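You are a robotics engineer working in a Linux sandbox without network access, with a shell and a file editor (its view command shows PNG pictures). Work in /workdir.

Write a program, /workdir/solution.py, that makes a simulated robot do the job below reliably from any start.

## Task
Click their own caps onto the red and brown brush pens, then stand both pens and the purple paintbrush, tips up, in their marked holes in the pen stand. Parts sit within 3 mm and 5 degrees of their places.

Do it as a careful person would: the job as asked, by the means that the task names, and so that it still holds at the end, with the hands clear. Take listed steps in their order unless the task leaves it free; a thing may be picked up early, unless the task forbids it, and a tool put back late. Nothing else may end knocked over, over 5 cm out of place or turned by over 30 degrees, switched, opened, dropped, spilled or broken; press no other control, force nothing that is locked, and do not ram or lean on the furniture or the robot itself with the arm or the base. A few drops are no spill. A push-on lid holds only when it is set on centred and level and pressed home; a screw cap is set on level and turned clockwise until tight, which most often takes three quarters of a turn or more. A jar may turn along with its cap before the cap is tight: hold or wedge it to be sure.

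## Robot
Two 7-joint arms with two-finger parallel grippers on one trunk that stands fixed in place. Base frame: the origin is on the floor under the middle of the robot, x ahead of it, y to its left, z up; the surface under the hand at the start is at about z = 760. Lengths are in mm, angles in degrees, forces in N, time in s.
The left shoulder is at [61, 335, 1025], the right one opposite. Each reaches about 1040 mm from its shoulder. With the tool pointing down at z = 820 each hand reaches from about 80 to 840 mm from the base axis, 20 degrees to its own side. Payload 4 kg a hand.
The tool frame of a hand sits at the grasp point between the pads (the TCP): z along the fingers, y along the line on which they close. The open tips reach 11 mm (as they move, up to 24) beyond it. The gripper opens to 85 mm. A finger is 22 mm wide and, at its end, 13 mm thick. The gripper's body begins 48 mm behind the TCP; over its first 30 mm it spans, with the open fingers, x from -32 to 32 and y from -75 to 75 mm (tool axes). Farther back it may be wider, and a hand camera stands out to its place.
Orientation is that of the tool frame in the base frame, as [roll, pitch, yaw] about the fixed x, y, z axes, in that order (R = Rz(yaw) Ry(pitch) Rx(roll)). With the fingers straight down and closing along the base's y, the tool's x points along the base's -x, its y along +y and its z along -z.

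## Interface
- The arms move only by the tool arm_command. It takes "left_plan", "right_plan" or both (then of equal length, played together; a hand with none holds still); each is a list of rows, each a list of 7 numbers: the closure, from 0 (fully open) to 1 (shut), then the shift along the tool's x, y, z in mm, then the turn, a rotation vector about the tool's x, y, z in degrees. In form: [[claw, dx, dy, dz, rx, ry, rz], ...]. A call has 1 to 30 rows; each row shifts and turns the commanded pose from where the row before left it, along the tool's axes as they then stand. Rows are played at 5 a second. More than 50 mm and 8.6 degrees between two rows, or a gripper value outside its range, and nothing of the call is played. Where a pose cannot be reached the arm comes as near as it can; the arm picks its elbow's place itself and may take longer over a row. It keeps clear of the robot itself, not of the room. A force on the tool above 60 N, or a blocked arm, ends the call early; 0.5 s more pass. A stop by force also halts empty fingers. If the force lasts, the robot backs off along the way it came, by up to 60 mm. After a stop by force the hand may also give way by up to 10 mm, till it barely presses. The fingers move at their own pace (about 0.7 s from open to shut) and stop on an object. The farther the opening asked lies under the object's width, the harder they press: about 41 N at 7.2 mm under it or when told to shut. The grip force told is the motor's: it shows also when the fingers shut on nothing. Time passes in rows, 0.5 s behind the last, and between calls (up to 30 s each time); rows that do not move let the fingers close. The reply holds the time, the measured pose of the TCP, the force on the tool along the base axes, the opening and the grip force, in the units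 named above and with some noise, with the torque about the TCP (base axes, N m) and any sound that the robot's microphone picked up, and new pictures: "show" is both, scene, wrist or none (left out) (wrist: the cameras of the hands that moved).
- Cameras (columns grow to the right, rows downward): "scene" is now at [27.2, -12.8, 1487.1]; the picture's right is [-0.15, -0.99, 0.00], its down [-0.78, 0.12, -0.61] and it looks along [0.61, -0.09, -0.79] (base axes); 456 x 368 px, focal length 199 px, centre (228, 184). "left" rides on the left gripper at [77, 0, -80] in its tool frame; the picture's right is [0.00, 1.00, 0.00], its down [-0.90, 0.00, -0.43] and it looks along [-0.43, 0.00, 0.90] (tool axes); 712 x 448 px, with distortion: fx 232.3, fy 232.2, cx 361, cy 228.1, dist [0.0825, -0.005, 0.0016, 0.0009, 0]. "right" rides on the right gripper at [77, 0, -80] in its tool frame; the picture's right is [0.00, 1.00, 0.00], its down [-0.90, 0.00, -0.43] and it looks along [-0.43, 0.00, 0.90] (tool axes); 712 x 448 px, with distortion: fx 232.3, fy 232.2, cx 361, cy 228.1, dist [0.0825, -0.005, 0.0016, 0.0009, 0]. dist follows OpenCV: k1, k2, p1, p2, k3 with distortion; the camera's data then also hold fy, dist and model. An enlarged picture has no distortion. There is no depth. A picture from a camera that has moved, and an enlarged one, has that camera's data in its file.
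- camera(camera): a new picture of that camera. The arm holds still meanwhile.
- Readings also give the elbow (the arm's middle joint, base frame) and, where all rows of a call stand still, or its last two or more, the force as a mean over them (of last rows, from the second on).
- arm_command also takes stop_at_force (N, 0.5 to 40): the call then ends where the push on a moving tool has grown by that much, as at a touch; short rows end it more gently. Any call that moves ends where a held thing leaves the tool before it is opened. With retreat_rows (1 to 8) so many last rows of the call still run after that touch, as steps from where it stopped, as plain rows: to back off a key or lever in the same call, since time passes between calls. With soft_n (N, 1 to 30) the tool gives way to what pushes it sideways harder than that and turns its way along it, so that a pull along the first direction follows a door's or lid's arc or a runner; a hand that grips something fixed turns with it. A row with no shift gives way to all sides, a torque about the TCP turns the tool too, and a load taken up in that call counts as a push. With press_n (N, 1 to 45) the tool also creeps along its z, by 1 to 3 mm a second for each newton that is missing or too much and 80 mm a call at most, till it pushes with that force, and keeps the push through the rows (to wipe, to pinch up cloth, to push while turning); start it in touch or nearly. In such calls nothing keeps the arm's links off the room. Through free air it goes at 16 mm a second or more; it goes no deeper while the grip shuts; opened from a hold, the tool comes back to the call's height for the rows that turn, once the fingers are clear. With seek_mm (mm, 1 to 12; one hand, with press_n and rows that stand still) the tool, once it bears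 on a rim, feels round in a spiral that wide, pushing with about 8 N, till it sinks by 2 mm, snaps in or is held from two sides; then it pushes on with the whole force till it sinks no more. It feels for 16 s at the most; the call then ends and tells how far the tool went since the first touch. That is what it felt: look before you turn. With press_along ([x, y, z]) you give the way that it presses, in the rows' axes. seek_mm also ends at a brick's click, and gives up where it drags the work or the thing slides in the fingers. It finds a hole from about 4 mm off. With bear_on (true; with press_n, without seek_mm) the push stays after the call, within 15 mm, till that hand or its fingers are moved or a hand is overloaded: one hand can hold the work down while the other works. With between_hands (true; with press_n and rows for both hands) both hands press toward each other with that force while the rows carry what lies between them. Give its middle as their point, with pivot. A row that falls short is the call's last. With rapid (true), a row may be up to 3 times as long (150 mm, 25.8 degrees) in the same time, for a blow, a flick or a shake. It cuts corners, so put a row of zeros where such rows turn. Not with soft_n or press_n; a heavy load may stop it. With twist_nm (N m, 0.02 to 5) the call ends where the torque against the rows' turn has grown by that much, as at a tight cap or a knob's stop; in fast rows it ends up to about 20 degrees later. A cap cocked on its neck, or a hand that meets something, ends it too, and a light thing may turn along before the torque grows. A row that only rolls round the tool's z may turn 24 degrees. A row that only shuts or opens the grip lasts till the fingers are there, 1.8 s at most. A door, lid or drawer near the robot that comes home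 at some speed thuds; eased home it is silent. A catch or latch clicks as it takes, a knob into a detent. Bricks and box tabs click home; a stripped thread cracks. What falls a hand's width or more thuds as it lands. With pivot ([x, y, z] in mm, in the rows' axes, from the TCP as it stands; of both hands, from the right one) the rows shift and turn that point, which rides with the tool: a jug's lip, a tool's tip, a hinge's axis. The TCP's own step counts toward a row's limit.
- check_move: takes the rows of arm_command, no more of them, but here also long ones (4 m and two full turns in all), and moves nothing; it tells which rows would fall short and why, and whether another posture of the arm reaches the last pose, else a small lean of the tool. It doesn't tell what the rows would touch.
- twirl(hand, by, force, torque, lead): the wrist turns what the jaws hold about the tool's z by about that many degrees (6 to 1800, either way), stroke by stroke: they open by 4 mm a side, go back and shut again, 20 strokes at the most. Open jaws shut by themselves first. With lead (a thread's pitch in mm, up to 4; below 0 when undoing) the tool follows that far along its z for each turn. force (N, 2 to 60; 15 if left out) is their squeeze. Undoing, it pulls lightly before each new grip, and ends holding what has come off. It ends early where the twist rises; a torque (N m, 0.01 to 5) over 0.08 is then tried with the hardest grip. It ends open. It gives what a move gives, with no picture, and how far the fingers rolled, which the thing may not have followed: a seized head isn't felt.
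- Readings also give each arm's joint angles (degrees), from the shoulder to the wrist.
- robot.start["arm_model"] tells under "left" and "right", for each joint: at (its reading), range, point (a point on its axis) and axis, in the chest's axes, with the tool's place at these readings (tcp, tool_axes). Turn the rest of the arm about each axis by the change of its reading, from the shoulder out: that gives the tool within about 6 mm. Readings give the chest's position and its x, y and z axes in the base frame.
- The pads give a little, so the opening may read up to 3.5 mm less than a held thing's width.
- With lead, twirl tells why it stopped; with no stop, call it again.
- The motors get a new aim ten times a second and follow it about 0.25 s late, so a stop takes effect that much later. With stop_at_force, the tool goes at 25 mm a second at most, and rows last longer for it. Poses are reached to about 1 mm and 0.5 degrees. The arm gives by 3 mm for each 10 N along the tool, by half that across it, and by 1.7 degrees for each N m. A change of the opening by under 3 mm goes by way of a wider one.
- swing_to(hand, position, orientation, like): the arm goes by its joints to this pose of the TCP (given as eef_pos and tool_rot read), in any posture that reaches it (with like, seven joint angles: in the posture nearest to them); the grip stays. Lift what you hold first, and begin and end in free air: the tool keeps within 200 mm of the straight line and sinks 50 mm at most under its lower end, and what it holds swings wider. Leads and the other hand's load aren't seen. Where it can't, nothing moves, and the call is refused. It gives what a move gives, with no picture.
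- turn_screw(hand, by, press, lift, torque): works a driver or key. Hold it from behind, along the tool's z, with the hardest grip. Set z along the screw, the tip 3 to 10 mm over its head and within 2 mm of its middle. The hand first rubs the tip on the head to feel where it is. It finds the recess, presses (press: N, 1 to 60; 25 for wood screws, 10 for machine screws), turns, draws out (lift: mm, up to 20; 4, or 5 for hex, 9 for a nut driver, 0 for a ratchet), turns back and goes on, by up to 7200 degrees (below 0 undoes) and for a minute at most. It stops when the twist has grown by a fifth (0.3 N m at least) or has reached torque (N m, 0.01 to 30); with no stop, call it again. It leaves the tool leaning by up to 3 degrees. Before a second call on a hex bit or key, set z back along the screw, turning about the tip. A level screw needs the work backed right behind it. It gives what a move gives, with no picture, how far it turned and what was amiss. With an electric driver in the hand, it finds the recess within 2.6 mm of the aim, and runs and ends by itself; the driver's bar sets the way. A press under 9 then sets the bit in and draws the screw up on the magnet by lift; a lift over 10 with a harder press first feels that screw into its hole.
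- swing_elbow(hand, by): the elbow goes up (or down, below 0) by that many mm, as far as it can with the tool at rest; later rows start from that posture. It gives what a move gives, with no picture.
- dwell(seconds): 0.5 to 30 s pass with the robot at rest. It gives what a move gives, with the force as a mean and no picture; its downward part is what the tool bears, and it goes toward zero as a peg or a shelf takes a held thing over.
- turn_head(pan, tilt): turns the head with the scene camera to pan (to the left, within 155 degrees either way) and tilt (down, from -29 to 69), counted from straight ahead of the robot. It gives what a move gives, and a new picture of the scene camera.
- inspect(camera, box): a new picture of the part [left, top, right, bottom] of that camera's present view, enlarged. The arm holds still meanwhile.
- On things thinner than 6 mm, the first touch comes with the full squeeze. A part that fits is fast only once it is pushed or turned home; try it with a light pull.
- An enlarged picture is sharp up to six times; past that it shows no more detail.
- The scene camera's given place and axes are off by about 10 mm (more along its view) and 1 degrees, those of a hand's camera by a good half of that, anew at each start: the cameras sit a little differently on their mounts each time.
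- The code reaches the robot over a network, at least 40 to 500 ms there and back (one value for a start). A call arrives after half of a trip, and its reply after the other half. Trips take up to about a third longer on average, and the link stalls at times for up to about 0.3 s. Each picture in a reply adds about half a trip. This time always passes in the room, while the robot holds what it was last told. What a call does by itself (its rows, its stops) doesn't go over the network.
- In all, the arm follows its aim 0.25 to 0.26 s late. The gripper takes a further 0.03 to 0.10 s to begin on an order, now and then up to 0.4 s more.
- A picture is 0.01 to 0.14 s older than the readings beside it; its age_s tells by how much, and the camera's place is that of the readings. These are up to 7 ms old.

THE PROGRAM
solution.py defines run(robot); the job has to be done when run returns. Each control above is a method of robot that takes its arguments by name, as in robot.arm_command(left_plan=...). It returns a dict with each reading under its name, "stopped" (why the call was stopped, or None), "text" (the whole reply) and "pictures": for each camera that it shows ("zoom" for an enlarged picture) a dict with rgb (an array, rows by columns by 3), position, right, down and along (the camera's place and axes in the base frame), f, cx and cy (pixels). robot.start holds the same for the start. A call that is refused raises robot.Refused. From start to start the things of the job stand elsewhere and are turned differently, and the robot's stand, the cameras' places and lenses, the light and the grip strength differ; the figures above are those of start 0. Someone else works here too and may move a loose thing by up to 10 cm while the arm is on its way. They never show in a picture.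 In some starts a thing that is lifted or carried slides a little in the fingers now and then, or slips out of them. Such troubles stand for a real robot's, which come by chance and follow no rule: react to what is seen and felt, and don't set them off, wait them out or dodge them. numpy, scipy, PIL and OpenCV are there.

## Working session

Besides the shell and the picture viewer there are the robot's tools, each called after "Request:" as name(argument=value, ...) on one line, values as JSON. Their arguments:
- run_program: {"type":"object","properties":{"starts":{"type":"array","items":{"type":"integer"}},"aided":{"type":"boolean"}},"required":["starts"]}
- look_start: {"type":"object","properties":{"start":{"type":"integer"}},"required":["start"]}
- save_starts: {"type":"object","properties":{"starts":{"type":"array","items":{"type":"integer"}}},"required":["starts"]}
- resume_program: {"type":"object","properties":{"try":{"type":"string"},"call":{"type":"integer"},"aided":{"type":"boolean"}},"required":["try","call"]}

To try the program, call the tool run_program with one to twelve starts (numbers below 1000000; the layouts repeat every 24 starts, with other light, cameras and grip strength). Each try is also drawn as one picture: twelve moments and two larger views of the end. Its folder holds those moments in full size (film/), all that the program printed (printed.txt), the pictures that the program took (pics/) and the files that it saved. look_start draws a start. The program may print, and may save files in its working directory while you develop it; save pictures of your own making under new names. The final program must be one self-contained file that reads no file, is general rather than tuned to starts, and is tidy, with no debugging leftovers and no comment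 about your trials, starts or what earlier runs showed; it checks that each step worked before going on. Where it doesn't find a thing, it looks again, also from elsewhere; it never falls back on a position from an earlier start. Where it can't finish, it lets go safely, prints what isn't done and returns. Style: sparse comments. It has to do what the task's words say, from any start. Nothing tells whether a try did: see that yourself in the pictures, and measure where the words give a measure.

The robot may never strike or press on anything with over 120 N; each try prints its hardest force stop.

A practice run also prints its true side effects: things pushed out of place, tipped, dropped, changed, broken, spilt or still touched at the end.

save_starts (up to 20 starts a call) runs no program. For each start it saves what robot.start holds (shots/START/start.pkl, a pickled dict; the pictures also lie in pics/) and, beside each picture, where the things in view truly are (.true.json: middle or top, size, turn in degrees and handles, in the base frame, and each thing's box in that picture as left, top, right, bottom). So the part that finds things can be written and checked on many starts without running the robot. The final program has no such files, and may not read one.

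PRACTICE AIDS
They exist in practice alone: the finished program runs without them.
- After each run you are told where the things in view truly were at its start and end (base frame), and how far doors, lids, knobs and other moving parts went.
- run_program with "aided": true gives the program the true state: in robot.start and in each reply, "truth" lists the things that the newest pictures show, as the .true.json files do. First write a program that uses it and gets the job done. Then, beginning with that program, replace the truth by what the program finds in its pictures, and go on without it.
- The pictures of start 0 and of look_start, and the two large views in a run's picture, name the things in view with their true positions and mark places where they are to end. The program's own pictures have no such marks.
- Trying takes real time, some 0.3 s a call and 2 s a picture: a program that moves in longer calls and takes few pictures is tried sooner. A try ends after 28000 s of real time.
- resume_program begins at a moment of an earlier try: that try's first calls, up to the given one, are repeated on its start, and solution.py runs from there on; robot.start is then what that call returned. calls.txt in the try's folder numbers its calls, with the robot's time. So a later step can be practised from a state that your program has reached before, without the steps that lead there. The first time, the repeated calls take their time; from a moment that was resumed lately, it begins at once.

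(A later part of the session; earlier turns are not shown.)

```bash
cd /workdir && ls -la . dev runs && cat dev/p0_base.py dev/p1_view.py dev/p2_hand.py
```

```text
.:
total 3256
drwxr-xr-x  7 agent agent    4096 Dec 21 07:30 .
drwxr-xr-x 22 root  root     4096 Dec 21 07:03 ..
-rw-r--r--  1 agent agent     803 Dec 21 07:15 cams.py
drwxr-xr-x  2 agent agent    4096 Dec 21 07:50 dev
-rw-r--r--  1 agent agent 1376338 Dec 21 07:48 m.png
-rw-r--r--  1 agent agent 1898177 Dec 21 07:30 m2.png
drwxr-xr-x  2 agent agent    4096 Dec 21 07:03 pics
drwxr-xr-x 20 agent agent    4096 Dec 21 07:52 runs
drwxr-xr-x 26 agent agent    4096 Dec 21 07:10 shots
-rw-r--r--  1 agent agent   14981 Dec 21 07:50 solution.py
drwxr-xr-x  3 agent agent    4096 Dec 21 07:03 start0
-rw-r--r--  1 agent agent     683 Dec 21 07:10 tab.py

dev:
total 84
drwxr-xr-x 2 agent agent 4096 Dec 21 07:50 .
drwxr-xr-x 7 agent agent 4096 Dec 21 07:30 ..
-rw-r--r-- 1 agent agent 1085 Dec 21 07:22 a1.py
-rw-r--r-- 1 agent agent 3028 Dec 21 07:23 a2.py
-rw-r--r-- 1 agent agent  522 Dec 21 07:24 a3.py
-rw-r--r-- 1 agent agent 1029 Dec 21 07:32 a4.py
-rw-r--r-- 1 agent agent 1918 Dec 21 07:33 a5.py
-rw-r--r-- 1 agent agent  278 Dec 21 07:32 m3.pkl
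-rw-r--r-- 1 agent agent  561 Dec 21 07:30 mont.py
-rw-r--r-- 1 agent agent 4116 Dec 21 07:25 p0_base.py
-rw-r--r-- 1 agent agent 5417 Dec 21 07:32 p1_view.py
-rw-r--r-- 1 agent agent 3902 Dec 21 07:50 p2_hand.py
-rw-r--r-- 1 agent agent 1199 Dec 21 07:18 x2.py
-rw-r--r-- 1 agent agent 3176 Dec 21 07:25 x3.py
-rw-r--r-- 1 agent agent 2815 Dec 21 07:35 x4.py
-rw-r--r-- 1 agent agent 1768 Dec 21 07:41 x4head.py
-rw-r--r-- 1 agent agent 3575 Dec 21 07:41 x5.py
-rw-r--r-- 1 agent agent 1546 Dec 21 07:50 x6.py
-rw-r--r-- 1 agent agent 1912 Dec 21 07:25 xlib.py

runs:
total 80
drwxr-xr-x 20 agent agent 4096 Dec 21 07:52 .
drwxr-xr-x  7 agent agent 4096 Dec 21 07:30 ..
drwxr-xr-x  3 agent agent 4096 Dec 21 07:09 002_start1
drwxr-xr-x  4 agent agent 4096 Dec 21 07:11 004_start0
drwxr-xr-x  4 agent agent 4096 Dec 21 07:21 005_start3
drwxr-xr-x  4 agent agent 4096 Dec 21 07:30 006_start3
drwxr-xr-x  4 agent agent 4096 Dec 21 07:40 007_start3
drwxr-xr-x  4 agent agent 4096 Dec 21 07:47 008_start3
drwxr-xr-x  4 agent agent 4096 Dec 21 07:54 009_start0
drwxr-xr-x  4 agent agent 4096 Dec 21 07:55 009_start1
drwxr-xr-x  4 agent agent 4096 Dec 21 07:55 009_start11
drwxr-xr-x  4 agent agent 4096 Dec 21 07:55 009_start12
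drwxr-xr-x  4 agent agent 4096 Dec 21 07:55 009_start13
drwxr-xr-x  4 agent agent 4096 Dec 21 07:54 009_start15
drwxr-xr-x  4 agent agent 4096 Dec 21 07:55 009_start16
drwxr-xr-x  4 agent agent 4096 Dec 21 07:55 009_start2
drwxr-xr-x  4 agent agent 4096 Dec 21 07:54 009_start21
drwxr-xr-x  4 agent agent 4096 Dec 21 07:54 009_start5
drwxr-xr-x  4 agent agent 4096 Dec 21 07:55 009_start6
drwxr-xr-x  4 agent agent 4096 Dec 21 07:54 009_start7
import itertools

import cv2
import numpy as np
from scipy import ndimage
from scipy.optimize import least_squares
from scipy.spatial.transform import Rotation

X, Y, Z = np.eye(3)


class Trouble(Exception):
    """A step didn't work; the caller may look again and retry."""


def unit(v):
    return np.asarray(v, float) / (np.linalg.norm(v) + 1e-12)


def turn(axis, degrees):
    return Rotation.from_rotvec(unit(axis) * np.radians(degrees)).as_matrix()


def turn_vector(R):
    return Rotation.from_matrix(R).as_rotvec(degrees=True)


def angle(a, b):
    return np.degrees(np.arccos(np.clip(unit(a) @ unit(b), -1, 1)))


def heading(degrees):
    return turn(Z, degrees) @ X


def flat(v):
    return np.array([v[0], v[1], 0.0])


def frame(x, z):
    """Axes with this x, and z as near to the given one as can be."""
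    x = unit(x)
    z = unit(z - (z @ x) * x)
    return np.column_stack([x, np.cross(z, x), z])


def listed(v):
    return [float(a) for a in v]


# ---------------------------------------------------------------- arms

class Chain:
    """An arm's joints: forward kinematics and a choice of roomy postures."""

    def __init__(self, model, origin, axes):
        self.at = np.array(model["at"])
        self.limits = np.array(model["range"])
        self.axes = np.array(model["axis"]) @ axes
        self.points = np.array(model["point"]) @ axes + origin
        self.tcp = np.array(model["tcp"]) @ axes + origin
        self.tool = (np.array(model["tool_axes"]) @ axes).T
        tcp, self.upright_tool, points, straight = self.forward(np.zeros(7))
        self.signs = np.sign([a[1] if i % 2 else a[2] for i, a in enumerate(straight)])
        self.shoulder = np.array([*points[0, :2], points[1, 2]])
        self.lengths = np.diff([*points[1::2, 2], tcp[2]])
        self.side = np.sign(self.shoulder[1])

    def forward(self, q):
        R, t, points, axes = np.eye(3), np.zeros(3), [], []
        for axis, point, change in zip(self.axes, self.points, q - self.at):
            points.append(R @ point + t)
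            axes.append(R @ axis)
            step = turn(axis, change)
            t, R = t + R @ (point - step @ point), R @ step
        return R @ self.tcp + t, R @ self.tool, np.array(points), axes

    def postures(self, p, R):
        """Joint angles for a pose with their costs, cheapest first."""
        upper, fore, hand = self.lengths
        wrist = p - hand * R[:, 2]
        span = np.linalg.norm(wrist - self.shoulder)
        if not 265 < span < upper + fore - 6:
            return []
        line = (wrist - self.shoulder) / span
        along = (upper ** 2 - fore ** 2 + span ** 2) / (2 * span)
        up = unit(Z - line[2] * line)
        found = []
        for swivel in range(-20, 81, 10):
            out = turn(line, -self.side * swivel) @ up
            elbow = self.shoulder + along * line + np.sqrt(upper ** 2 - along ** 2) * out
            u = (elbow - self.shoulder) / upper
            q1, q2 = np.degrees([np.arctan2(u[1], u[0]), np.arccos(u[2])])
            if abs(q1) > 125:
                q1, q2 = q1 - np.copysign(180, q1), -q2
            A = turn(Z, q1) @ turn(Y, q2)
            f = A.T @ (wrist - elbow) / fore
            q3, q4 = np.degrees([np.arctan2(f[1], f[0]), np.arccos(f[2])])
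            B = (A @ turn(Z, q3) @ turn(Y, q4)).T @ R @ self.upright_tool.T
            q5, q7 = np.degrees([np.arctan2(B[1, 2], B[0, 2]), np.arctan2(B[2, 1], -B[2, 0])])
            q6 = np.degrees(np.arccos(np.clip(B[2, 2], -1, 1)))
            q = np.array([q1, q2, q3, q4, q5, q6, q7]) * self.signs
            room = np.minimum(q - self.limits[:, 0], self.limits[:, 1] - q)
            if room.min() > 4 and elbow[2] > self.shoulder[2] - 20:
                cost = ((swivel - 25) / 40) ** 2 + (np.maximum(0, 1 - room / 25) ** 2).sum() * 6
                cost += 6 * max(0, 1 - q6 / 30) ** 2 + 4 * max(0, 1 - abs(q2) / 15) ** 2
                found.append((cost, q))
        return sorted(found, key=lambda entry: entry[0])

    def strain(self, p, R):
        found = self.postures(p, R)
        return found[0][0] if found else np.inf


# ---------------------------------------------------------------- pictures

class Mount:
    """What is learnt about a hand camera: its mounting error and the colour it gives the desk."""

    def __init__(self):
        self.shift, self.twist = np.zeros(3), np.eye(3)
        self.wood = np.array([200.0, 170.0, 130.0])


class View:
    """A picture with its corrected camera pose."""

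    def __init__(self, picture, mount):
        self.rgb, self.mount = picture["rgb"], mount
        self.told_p = np.array(picture["position"], float)
        self.told_R = frame(np.array(picture["right"]), np.array(picture["along"]))
        self.K = np.array([[picture["f"], 0, picture["cx"]],
                           [0, picture.get("fy", picture["f"]), picture["cy"]], [0, 0, 1]])
        self.dist = np.array(picture.get("dist", np.zeros(5)), float)

    @property
    def p(self):
        return self.told_p + self.told_R @ self.mount.shift

    @property
    def R(self):
        return self.told_R @ self.mount.twist

    def project(self, points):
        local = (np.asarray(points) - self.p) @ self.R
        depth = np.maximum(local[..., 2], 1e-3)
        x, y = (np.clip(local[..., i] / depth, -2.5, 2.5) for i in (0, 1))
        k1, k2, p1, p2, k3 = self.dist
        r = x * x + y * y
        gain = 1 + r * (k1 + r * (k2 + r * k3))
        u = x * gain + 2 * p1 * x * y + p2 * (r + 2 * x * x)
        v = y * gain + 2 * p2 * x * y + p1 * (r + 2 * y * y)
        return np.stack([u, v], -1) * np.diag(self.K)[:2] + self.K[:2, 2] - PIXEL_ORIGIN

    def bearings(self, pixels):
        """Camera-frame rays (z = 1) through these pixels."""
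        pixels = np.asarray(pixels, float).reshape(-1, 1, 2) + PIXEL_ORIGIN
        xy = cv2.undistortPointsIter(pixels, self.K, self.dist, None, None, (3, 30, 1e-8))[:, 0]
        return np.column_stack([xy, np.ones(len(xy))])

    def on_level(self, pixels, z):
        rays = self.bearings(pixels) @ self.R.T
        return self.p + rays * ((z - self.p[2]) / np.minimum(rays[:, 2:], -1e-3))

    def sample(self, points):
        """Colours at a grid of places, and which of those are in the picture."""
        uv = self.project(points).astype(np.float32)
        inside = ((uv >= 1) & (uv <= np.array(self.rgb.shape[1::-1]) - 2)).all(-1)
        colours = cv2.remap(self.rgb.astype(np.float32), uv[..., 0], uv[..., 1], cv2.INTER_LINEAR,
                            borderMode=cv2.BORDER_REPLICATE)
        return colours, inside


def meet(origins_a, rays_a, origins_b, rays_b):
    """Where rays a pass nearest to rays b."""
    normal = np.cross(rays_a, rays_b)
    reach = (np.cross(origins_b - origins_a, rays_b) * normal).sum(-1) / ((normal ** 2).sum(-1) + 1e-12)
    return origins_a + rays_a * reach[..., None]


def calibrate(views, mount, level):
    """Fits the camera's mounting error to features seen in several views; gives the desk's height."""
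    sift = cv2.SIFT_create(2000, contrastThreshold=0.015, enable_precise_upscale=True)
    features = []
    for view in views:
        grey = cv2.cvtColor(view.rgb, cv2.COLOR_RGB2GRAY)
        keys, codes = sift.detectAndCompute(cv2.normalize(grey, None, 0, 255, cv2.NORM_MINMAX), None)
        features.append((np.array([k.pt for k in keys]), codes))
    pairs = []
    for i, j in itertools.combinations(range(len(views)), 2):
        matches = np.array([(a.queryIdx, a.trainIdx)
                            for a, b in cv2.BFMatcher().knnMatch(features[i][1], features[j][1], k=2)
                            if a.distance < 0.75 * b.distance])
        if len(matches) < 10 or np.linalg.norm(views[i].p - views[j].p) < 30:
            continue
        a, b = features[i][0][matches[:, 0]], features[j][0][matches[:, 1]]
        good = np.linalg.norm(views[i].on_level(a, level) - views[j].on_level(b, level), axis=1) < 30
        good &= np.linalg.norm(a - b, axis=1) > 3
        if good.sum() >= 10:
            pairs.append(np.column_stack([np.tile([i, j], (good.sum(), 1)),
                                          views[i].bearings(a[good]), views[j].bearings(b[good])]))
    if len(pairs) < 6:
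        raise Trouble("too few features to calibrate a hand camera")
    pairs = np.vstack(pairs)
    first, second = pairs[:, :2].astype(int).T
    told_p, told_R = np.array([v.told_p for v in views]), np.array([v.told_R for v in views])

    def rays(x):
        p, R = told_p + told_R @ x[:3], told_R @ Rotation.from_rotvec(x[3:], degrees=True).as_matrix()
        return (p[first], np.einsum("nij,nj->ni", R[first], pairs[:, 2:5]),
                p[second], np.einsum("nij,nj->ni", R[second], pairs[:, 5:8]))

    def misses(x):
        pa, a, pb, b = rays(x)
        spread = np.hypot(*(np.linalg.norm(np.cross(r, pb - pa), axis=1) for r in (a, b)))
        return views[0].K[0, 0] * (np.cross(a, b) * (pb - pa)).sum(1) / spread

    x = least_squares(misses, np.zeros(6), loss="soft_l1").x
    x = least_squares(misses, x, loss="cauchy", f_scale=0.4).x
    mount.shift, mount.twist = x[:3], Rotation.from_rotvec(x[3:], degrees=True).as_matrix()
    heights = meet(*rays(x))[abs(misses(x)) < 0.5, 2]
    levels = np.arange(level - 25, level + 25, 0.25)
    density = np.exp(-0.5 * ((heights - levels[:, None]) / 0.8) ** 2).sum(1)
    peaks = (density == ndimage.maximum_filter1d(density, 13)) & (density > 0.3 * density.max())
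    return levels[peaks][0], np.median(abs(misses(x))), len(pairs)


# ---------------------------------------------------------------- hands

class Hand:
    """One arm with its gripper and camera."""

    def __init__(self, rig, name):
        start = rig.reading
        self.rig, self.name, self.closure = rig, name, 0.0
        self.chain = Chain(start["arm_model"][name], np.array(start["chest position"]),
                           np.array(start["chest axes"]))
        self.mount = Mount()

    def read(self, key):
        return np.array(self.rig.reading[f"{self.name}_{key}"], float)

    @property
    def p(self):
        return self.read("eef_pos")

    @property
    def R(self):
        return Rotation.from_euler("xyz", self.read("tool_rot"), degrees=True).as_matrix()

    @property
    def gap(self):
        return float(self.read("finger_gap"))

    def rows(self, p, R, speed, far_way=False, spin=40):
        """Rows for a straight move; the turn about the upright may go the long way round."""
        p0, R0 = self.p, self.R
        x, y, z, w = Rotation.from_matrix(R @ R0.T).as_quat(canonical=True)
        yaw = 2 * np.degrees(np.arctan2(z, w))
        rest = Rotation.from_matrix(R0.T @ turn(Z, -yaw) @ R).as_rotvec()
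        if far_way:
            yaw -= np.copysign(360, yaw)
        sweep = max(np.linalg.norm(turn_vector(R0.T @ R)), np.hypot(yaw, np.degrees(np.linalg.norm(rest))))
        count = int(np.ceil(max(5 * np.linalg.norm(p - p0) / speed, 5 * sweep * 1.05 / spin, 1)))
        rows, before = [], R0
        for k in np.arange(1, count + 1) / count:
            now = turn(Z, k * yaw) @ R0 @ Rotation.from_rotvec(k * rest).as_matrix()
            rows.append(listed([self.closure, *before.T @ (p - p0) / count, *turn_vector(before.T @ now)]))
            before = now
        return rows

    def play(self, rows, rest=0, **options):
        """Plays rows; gives the reason if they were cut short."""
        rows = rows + [[self.closure, 0, 0, 0, 0, 0, 0]] * rest
        for i in range(0, len(rows), 30):
            reply = self.rig.call("arm_command", **{self.name + "_plan": rows[i:i + 30]}, **options)
            if reply["stopped"]:
                return reply["stopped"]
            if "out of reach" in reply["text"]:
                return "out of reach"
        return None

    def move(self, p, R=None, speed=150, rest=2, **options):
        return self.play(self.rows(p, self.R if R is None else R, speed), rest, **options)

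    def settle(self, p, R, within=0.6):
        for _ in range(4):
            if np.linalg.norm(self.p - p) < within and np.linalg.norm(turn_vector(self.R.T @ R)) < within:
                break
            self.move(p, R)

    def swing(self, p, R):
        joints = self.read("joint angles")
        choices = sorted(self.chain.postures(p, R), key=lambda c: c[0] + abs(c[1] - joints).max() / 200)
        for _, like in choices[:3]:
            try:
                self.rig.call("swing_to", hand=self.name, position=listed(p), like=listed(like),
                              orientation=listed(Rotation.from_matrix(R).as_euler("xyz", degrees=True)))
            except self.rig.robot.Refused as refusal:
                print("refused", refusal)
                continue
            return np.linalg.norm(self.p - p) < 5
        return False

    def open_to(self, gap):
        self.closure = float(np.clip(1 - gap / 85, 0, 1))
        self.play([], rest=2)

    def picture(self):
        return View(self.rig.call("camera", camera=self.name)["pictures"][self.name], self.mount)

    def enlarged(self, box):
        return View(self.rig.call("inspect", camera=self.name, box=box)["pictures"]["zoom"], self.mount)


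class Rig:
    def __init__(self, robot):
        self.robot, self.reading = robot, dict(robot.start)

    def call(self, control, **arguments):
        reply = getattr(self.robot, control)(**arguments)
        self.reading.update(reply)
        return reply
```

```bash
cd /workdir && cat dev/x4.py && cat dev/x5.py && cat dev/x6.py && cat dev/mont.py
```

```text
import pickle
PIXEL_ORIGIN=0.5
np.set_printoptions(precision=2,suppress=True,linewidth=200)
def down(yaw): return frame(heading(yaw),-Z)
def run(robot):
    rig=Rig(robot); L=Hand(rig,'left'); Rr=Hand(rig,'right'); log=[]
    oc=rig.call
    def call(c,**a):
        r=oc(c,**a)
        if c in('arm_command','swing_to','dwell'):
            for h in (L,Rr):
                if h.name+'_plan' in a or a.get('hand')==h.name:
                    print(c[:5],h.name[0],r['t'],h.p,'F',h.read('wrist_force'),'gap',h.gap,h.read('finger_force'),h.read('joint angles').round().astype(int),[l[:150] for l in r['text'].split('\n')[1:] if not l.startswith(('left_','right_','chest','head','left joints','right joints'))])
        return r
    rig.call=call
    def truth(cam='scene'):
        r=rig.call('camera',camera=cam); log.append(('pic',dict(rig.reading)))
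        T={t['name']:t for t in r['truth']}
        for n in T:
            if n.startswith(('red','brown','round','pen st')): print('   T',n,T[n]['centre'],T[n]['yaw'],T[n]['tilt'])
        return T
    def zoom(cam,box,tag):
        rig.call('inspect',camera=cam,box=box); log.append((tag,dict(rig.reading)))
    def pick(h,c,R,gap):
        c=np.array([c[0],c[1],784.])
        assert h.swing(c+[0,0,60],R); h.open_to(gap); h.move(c+[0,0,16],R); h.settle(c+[0,0,16],R)
        zoom(h.name,[241,150,481,380],'pre')
        h.move(c-[0,0,5],R,speed=10,rest=0,stop_at_force=3)
        h.move(h.p+[0,0,.5]); h.open_to(0); h.move(h.p+[0,0,50],speed=80)
        zoom(h.name,[241,100,481,330],'held')
    def lay(h,c,R,gap):
        c=np.array([c[0],c[1],784.])
        h.move(c+[0,0,40],R); h.move(c+[0,0,8],R); h.move(c-[0,0,5],R,speed=10,rest=0,stop_at_force=3)
        h.open_to(gap); h.move(h.p+[0,0,60],speed=80)
    Rr.swing(np.array([350,-350,980.]),down(100))
    T={t['name']:t for t in robot.start['truth']}
    t=T['brown pen cap']
    pick(L,t['centre'],down(180+t['yaw'])@turn(Y,-12),55)
    lay(L,[380,-60],down(370)@turn(Y,-12),56)
    T2=truth('left'); zoom('left',[291,200,431,330],'cap')
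    t=T['red brush pen']; d=heading(t['yaw']+90)
    pick(L,t['centre']-d*54,down(t['yaw']+90),19)
    lay(L,[330,150],down(360),20); truth('left')
    t=T['brown brush pen']; d=heading(t['yaw']+90)
    pick(L,t['centre']-d*4.5,down(t['yaw']+90),19)
    t=T2['brown pen cap']; d=heading(t['yaw']+90)
    pick(Rr,t['centre']-d*10,down(t['yaw']+90),26)
    m=np.array([400,30,840.]); a=heading(15)
    RL=turn(a,-45)@down(15); RR=turn(a,45)@down(195)
    L.move(m-a*90-RL[:,2]*18.5+[0,0,15],RL); Rr.move(m+a*35-RR[:,2]*17+[0,0,15],RR)
    L.settle(m-a*75-RL[:,2]*18.5,RL); Rr.settle(m+a*33-RR[:,2]*17,RR)
    truth('left'); truth('right')
    zoom('left',[261,20,461,300],'mate'); zoom('right',[261,20,461,300],'mate')
    pickle.dump(log,open('log.pkl','wb'))
import pickle
PIXEL_ORIGIN=0.5
np.set_printoptions(precision=2,suppress=True,linewidth=200)
def down(yaw): return frame(heading(yaw),-Z)
def run(robot):
    rig=Rig(robot); L=Hand(rig,'left'); Rr=Hand(rig,'right'); log=[]
    oc=rig.call
    def call(c,**a):
        r=oc(c,**a)
        if c in('arm_command','swing_to','dwell'):
            for h in (L,Rr):
                if h.name+'_plan' in a or a.get('hand')==h.name:
                    print(c[:5],h.name[0],r['t'],h.p,'F',h.read('wrist_force'),'gap',h.gap,h.read('finger_force'),h.read('joint angles').round().astype(int),[l[:150] for l in r['text'].split('\n')[1:] if not l.startswith(('left_','right_','chest','head','left joints','right joints'))])
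        return r
    rig.call=call
    def truth(cam='scene'):
        r=rig.call('camera',camera=cam); log.append(('pic',dict(rig.reading)))
        T={t['name']:t for t in r['truth']}
        for n in T:
            if n.startswith(('red','brown','round','pen st')): print('   T',n,T[n]['centre'],T[n]['yaw'],T[n]['tilt'])
        return T
    def zoom(cam,box,tag):
        rig.call('inspect',camera=cam,box=box); log.append((tag,dict(rig.reading)))
    def pick(h,c,R,gap):
        c=np.array([c[0],c[1],784.])
        assert h.swing(c+[0,0,60],R); h.open_to(gap); h.move(c+[0,0,16],R); h.settle(c+[0,0,16],R)
        zoom(h.name,[241,150,481,380],'pre')
        h.move(c-[0,0,5],R,speed=10,rest=0,stop_at_force=3)
        h.move(h.p+[0,0,.5]); h.open_to(0); h.move(h.p+[0,0,50],speed=80)
        zoom(h.name,[241,100,481,330],'held')
    def lay(h,c,R,gap):
        c=np.array([c[0],c[1],784.])
        h.move(c+[0,0,40],R); h.move(c+[0,0,8],R); h.move(c-[0,0,5],R,speed=10,rest=0,stop_at_force=3)
        h.open_to(gap); h.move(h.p+[0,0,60],speed=80)

    L.closure=Rr.closure=1.0
    p,R=Rr.p-2.7*Rr.R[:,2],Rr.R
    for k in range(2):
        rig.call('swing_to',hand='right',position=listed(p),orientation=listed(Rotation.from_matrix(R).as_euler('xyz',degrees=True)),like=listed(Rr.read('joint angles')))
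        print('err',Rr.p-p,turn_vector(Rr.R.T@R))
    zoom('left',[261,20,461,300],'mate'); zoom('right',[261,20,461,300],'mate')
    a=Rr.R[:,0]; p0=Rr.p
    for d in [10,10,10,4,2,2,2,2,2,2,2,2]:
        Rr.play([[1.,d/2,0,0,0,0,0]]*2,rest=3)
        f=Rr.read('mean force'); print('   travel',(Rr.p-p0)@a,'force',Rr.R.T@f,Rr.R.T@L.read('mean force'))
        if d==4: zoom('left',[261,20,461,300],'mate'); zoom('right',[261,20,461,300],'mate')
        if abs(f@a)>28: break
    zoom('left',[261,20,461,300],'mate'); zoom('right',[261,20,461,300],'mate')
    for d in [-2]*10:
        Rr.play([[1.,d/2,0,0,0,0,0]]*2,rest=3)
        f=Rr.read('mean force'); print('   travel',(Rr.p-p0)@a,'force',Rr.R.T@f,Rr.R.T@L.read('mean force'))
        if f@a>4: break
    zoom('left',[261,20,461,300],'mate')
    Rr.play([[1.,1,0,0,0,0,0]],rest=3)
    Rr.open_to(40); Rr.move(Rr.p-Rr.R[:,2]*60)
    zoom('left',[261,20,461,300],'capped')
    Rr.swing(np.array([300,-400,900.]),turn(Y,-20)@down(180))
    L.move(np.array([420,50,880.]),down(-30))
    T=truth('left')
    c=np.array(T['pen stand']['centre']); z=heading(-70)
    R=frame(Z,z); top=np.array([c[0],c[1],802+61+12])
    L.move(top-z*18.5+[0,60,20],R); L.settle(top-z*18.5,R)
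    truth('right'); zoom('right',[400,100,700,448],'stand')
    L.move(L.p-[0,0,60],speed=12,rest=0,stop_at_force=3)
    truth('right'); zoom('right',[400,100,700,448],'stand')
    L.open_to(30); L.move(L.p-z*50,speed=60)
    truth('right'); zoom('right',[400,100,700,448],'stand')
    pickle.dump(log,open('log.pkl','wb'))
import pickle
PIXEL_ORIGIN=0.5
np.set_printoptions(precision=2,suppress=True,linewidth=200)
def down(yaw): return frame(heading(yaw),-Z)
CAM=np.array([77,0,-79.5]); GAZE=np.array([-.4305,0,.9026])
def run(robot):
    rig=Rig(robot); L=Hand(rig,'left'); Rr=Hand(rig,'right'); log=[]
    T={t['name']:t for t in robot.start['truth']}
    def keep(tag,h): log.append((tag,h.name,dict(rig.reading)))
    def gaze(h,c,yaw,pitch,dist,gz=GAZE):
        R=down(yaw)@turn(Y,pitch); p=np.array(c,float)-R@(gz*dist+CAM)
        ok=h.swing(p,R)
        if not ok: print('fail',h.name,c,yaw,pitch,p)
        return ok
    for h,o in ((Rr,L),(L,Rr)):
        s=h.chain.side
        print(o.swing(np.array([380,-s*400,1000.]),down(180-s*45)))
        for yaw,pitch,dist in [(0,0,300),(0,20,240),(0,-18,250),(50,0,220),(90,20,270),(135,-10,230),(180,0,270)]:
            if gaze(h,[500,s*150,760],180+s*yaw,pitch,dist):
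                h.picture(); keep('cal',h)
        for c,pitch in ([[(330,s*300,760),20],[(630,s*300,760),0]]+([[(630,0,760),0],[(330,0,760),20]] if s>0 else [])):
            if gaze(h,c,180,pitch,320):
                h.enlarged([183,96,539,320]); keep('tile',h)
                if c[0]==630 and c[1]: h.picture(); keep('full',h)
    for n,yaw,pitch in [('red brush pen',294,0),('round paintbrush',405,0),('red pen cap',200,-15)]:
        R=down(yaw)@turn(Y,pitch)
        if L.swing(np.array(T[n]['centre'])+[0,0,85.],R): L.enlarged([201,100,521,340]); keep(n,L)
        else: print('fail',n)
    pickle.dump((T,log),open('log.pkl','wb'))
import sys,cv2,numpy as np
out,cols,scale=sys.argv[1],int(sys.argv[2]),float(sys.argv[3])
ims=[]
for f in sys.argv[4:]:
    im=cv2.imread(f); W,H=int(712*scale),int(449*scale)
    k=min(W/im.shape[1],H/im.shape[0]); im=cv2.resize(im,None,fx=k,fy=k,interpolation=cv2.INTER_AREA)
    c=np.zeros((H,W,3),np.uint8); c[:im.shape[0],:im.shape[1]]=im[:H,:W]
    cv2.putText(c,f.split('/')[-1][:-4],(3,14),0,.45,(255,0,0),1); ims.append(c)
while len(ims)%cols: ims.append(ims[0]*0)
cv2.imwrite(out,np.vstack([np.hstack(ims[i:i+cols]) for i in range(0,len(ims),cols)]))
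```

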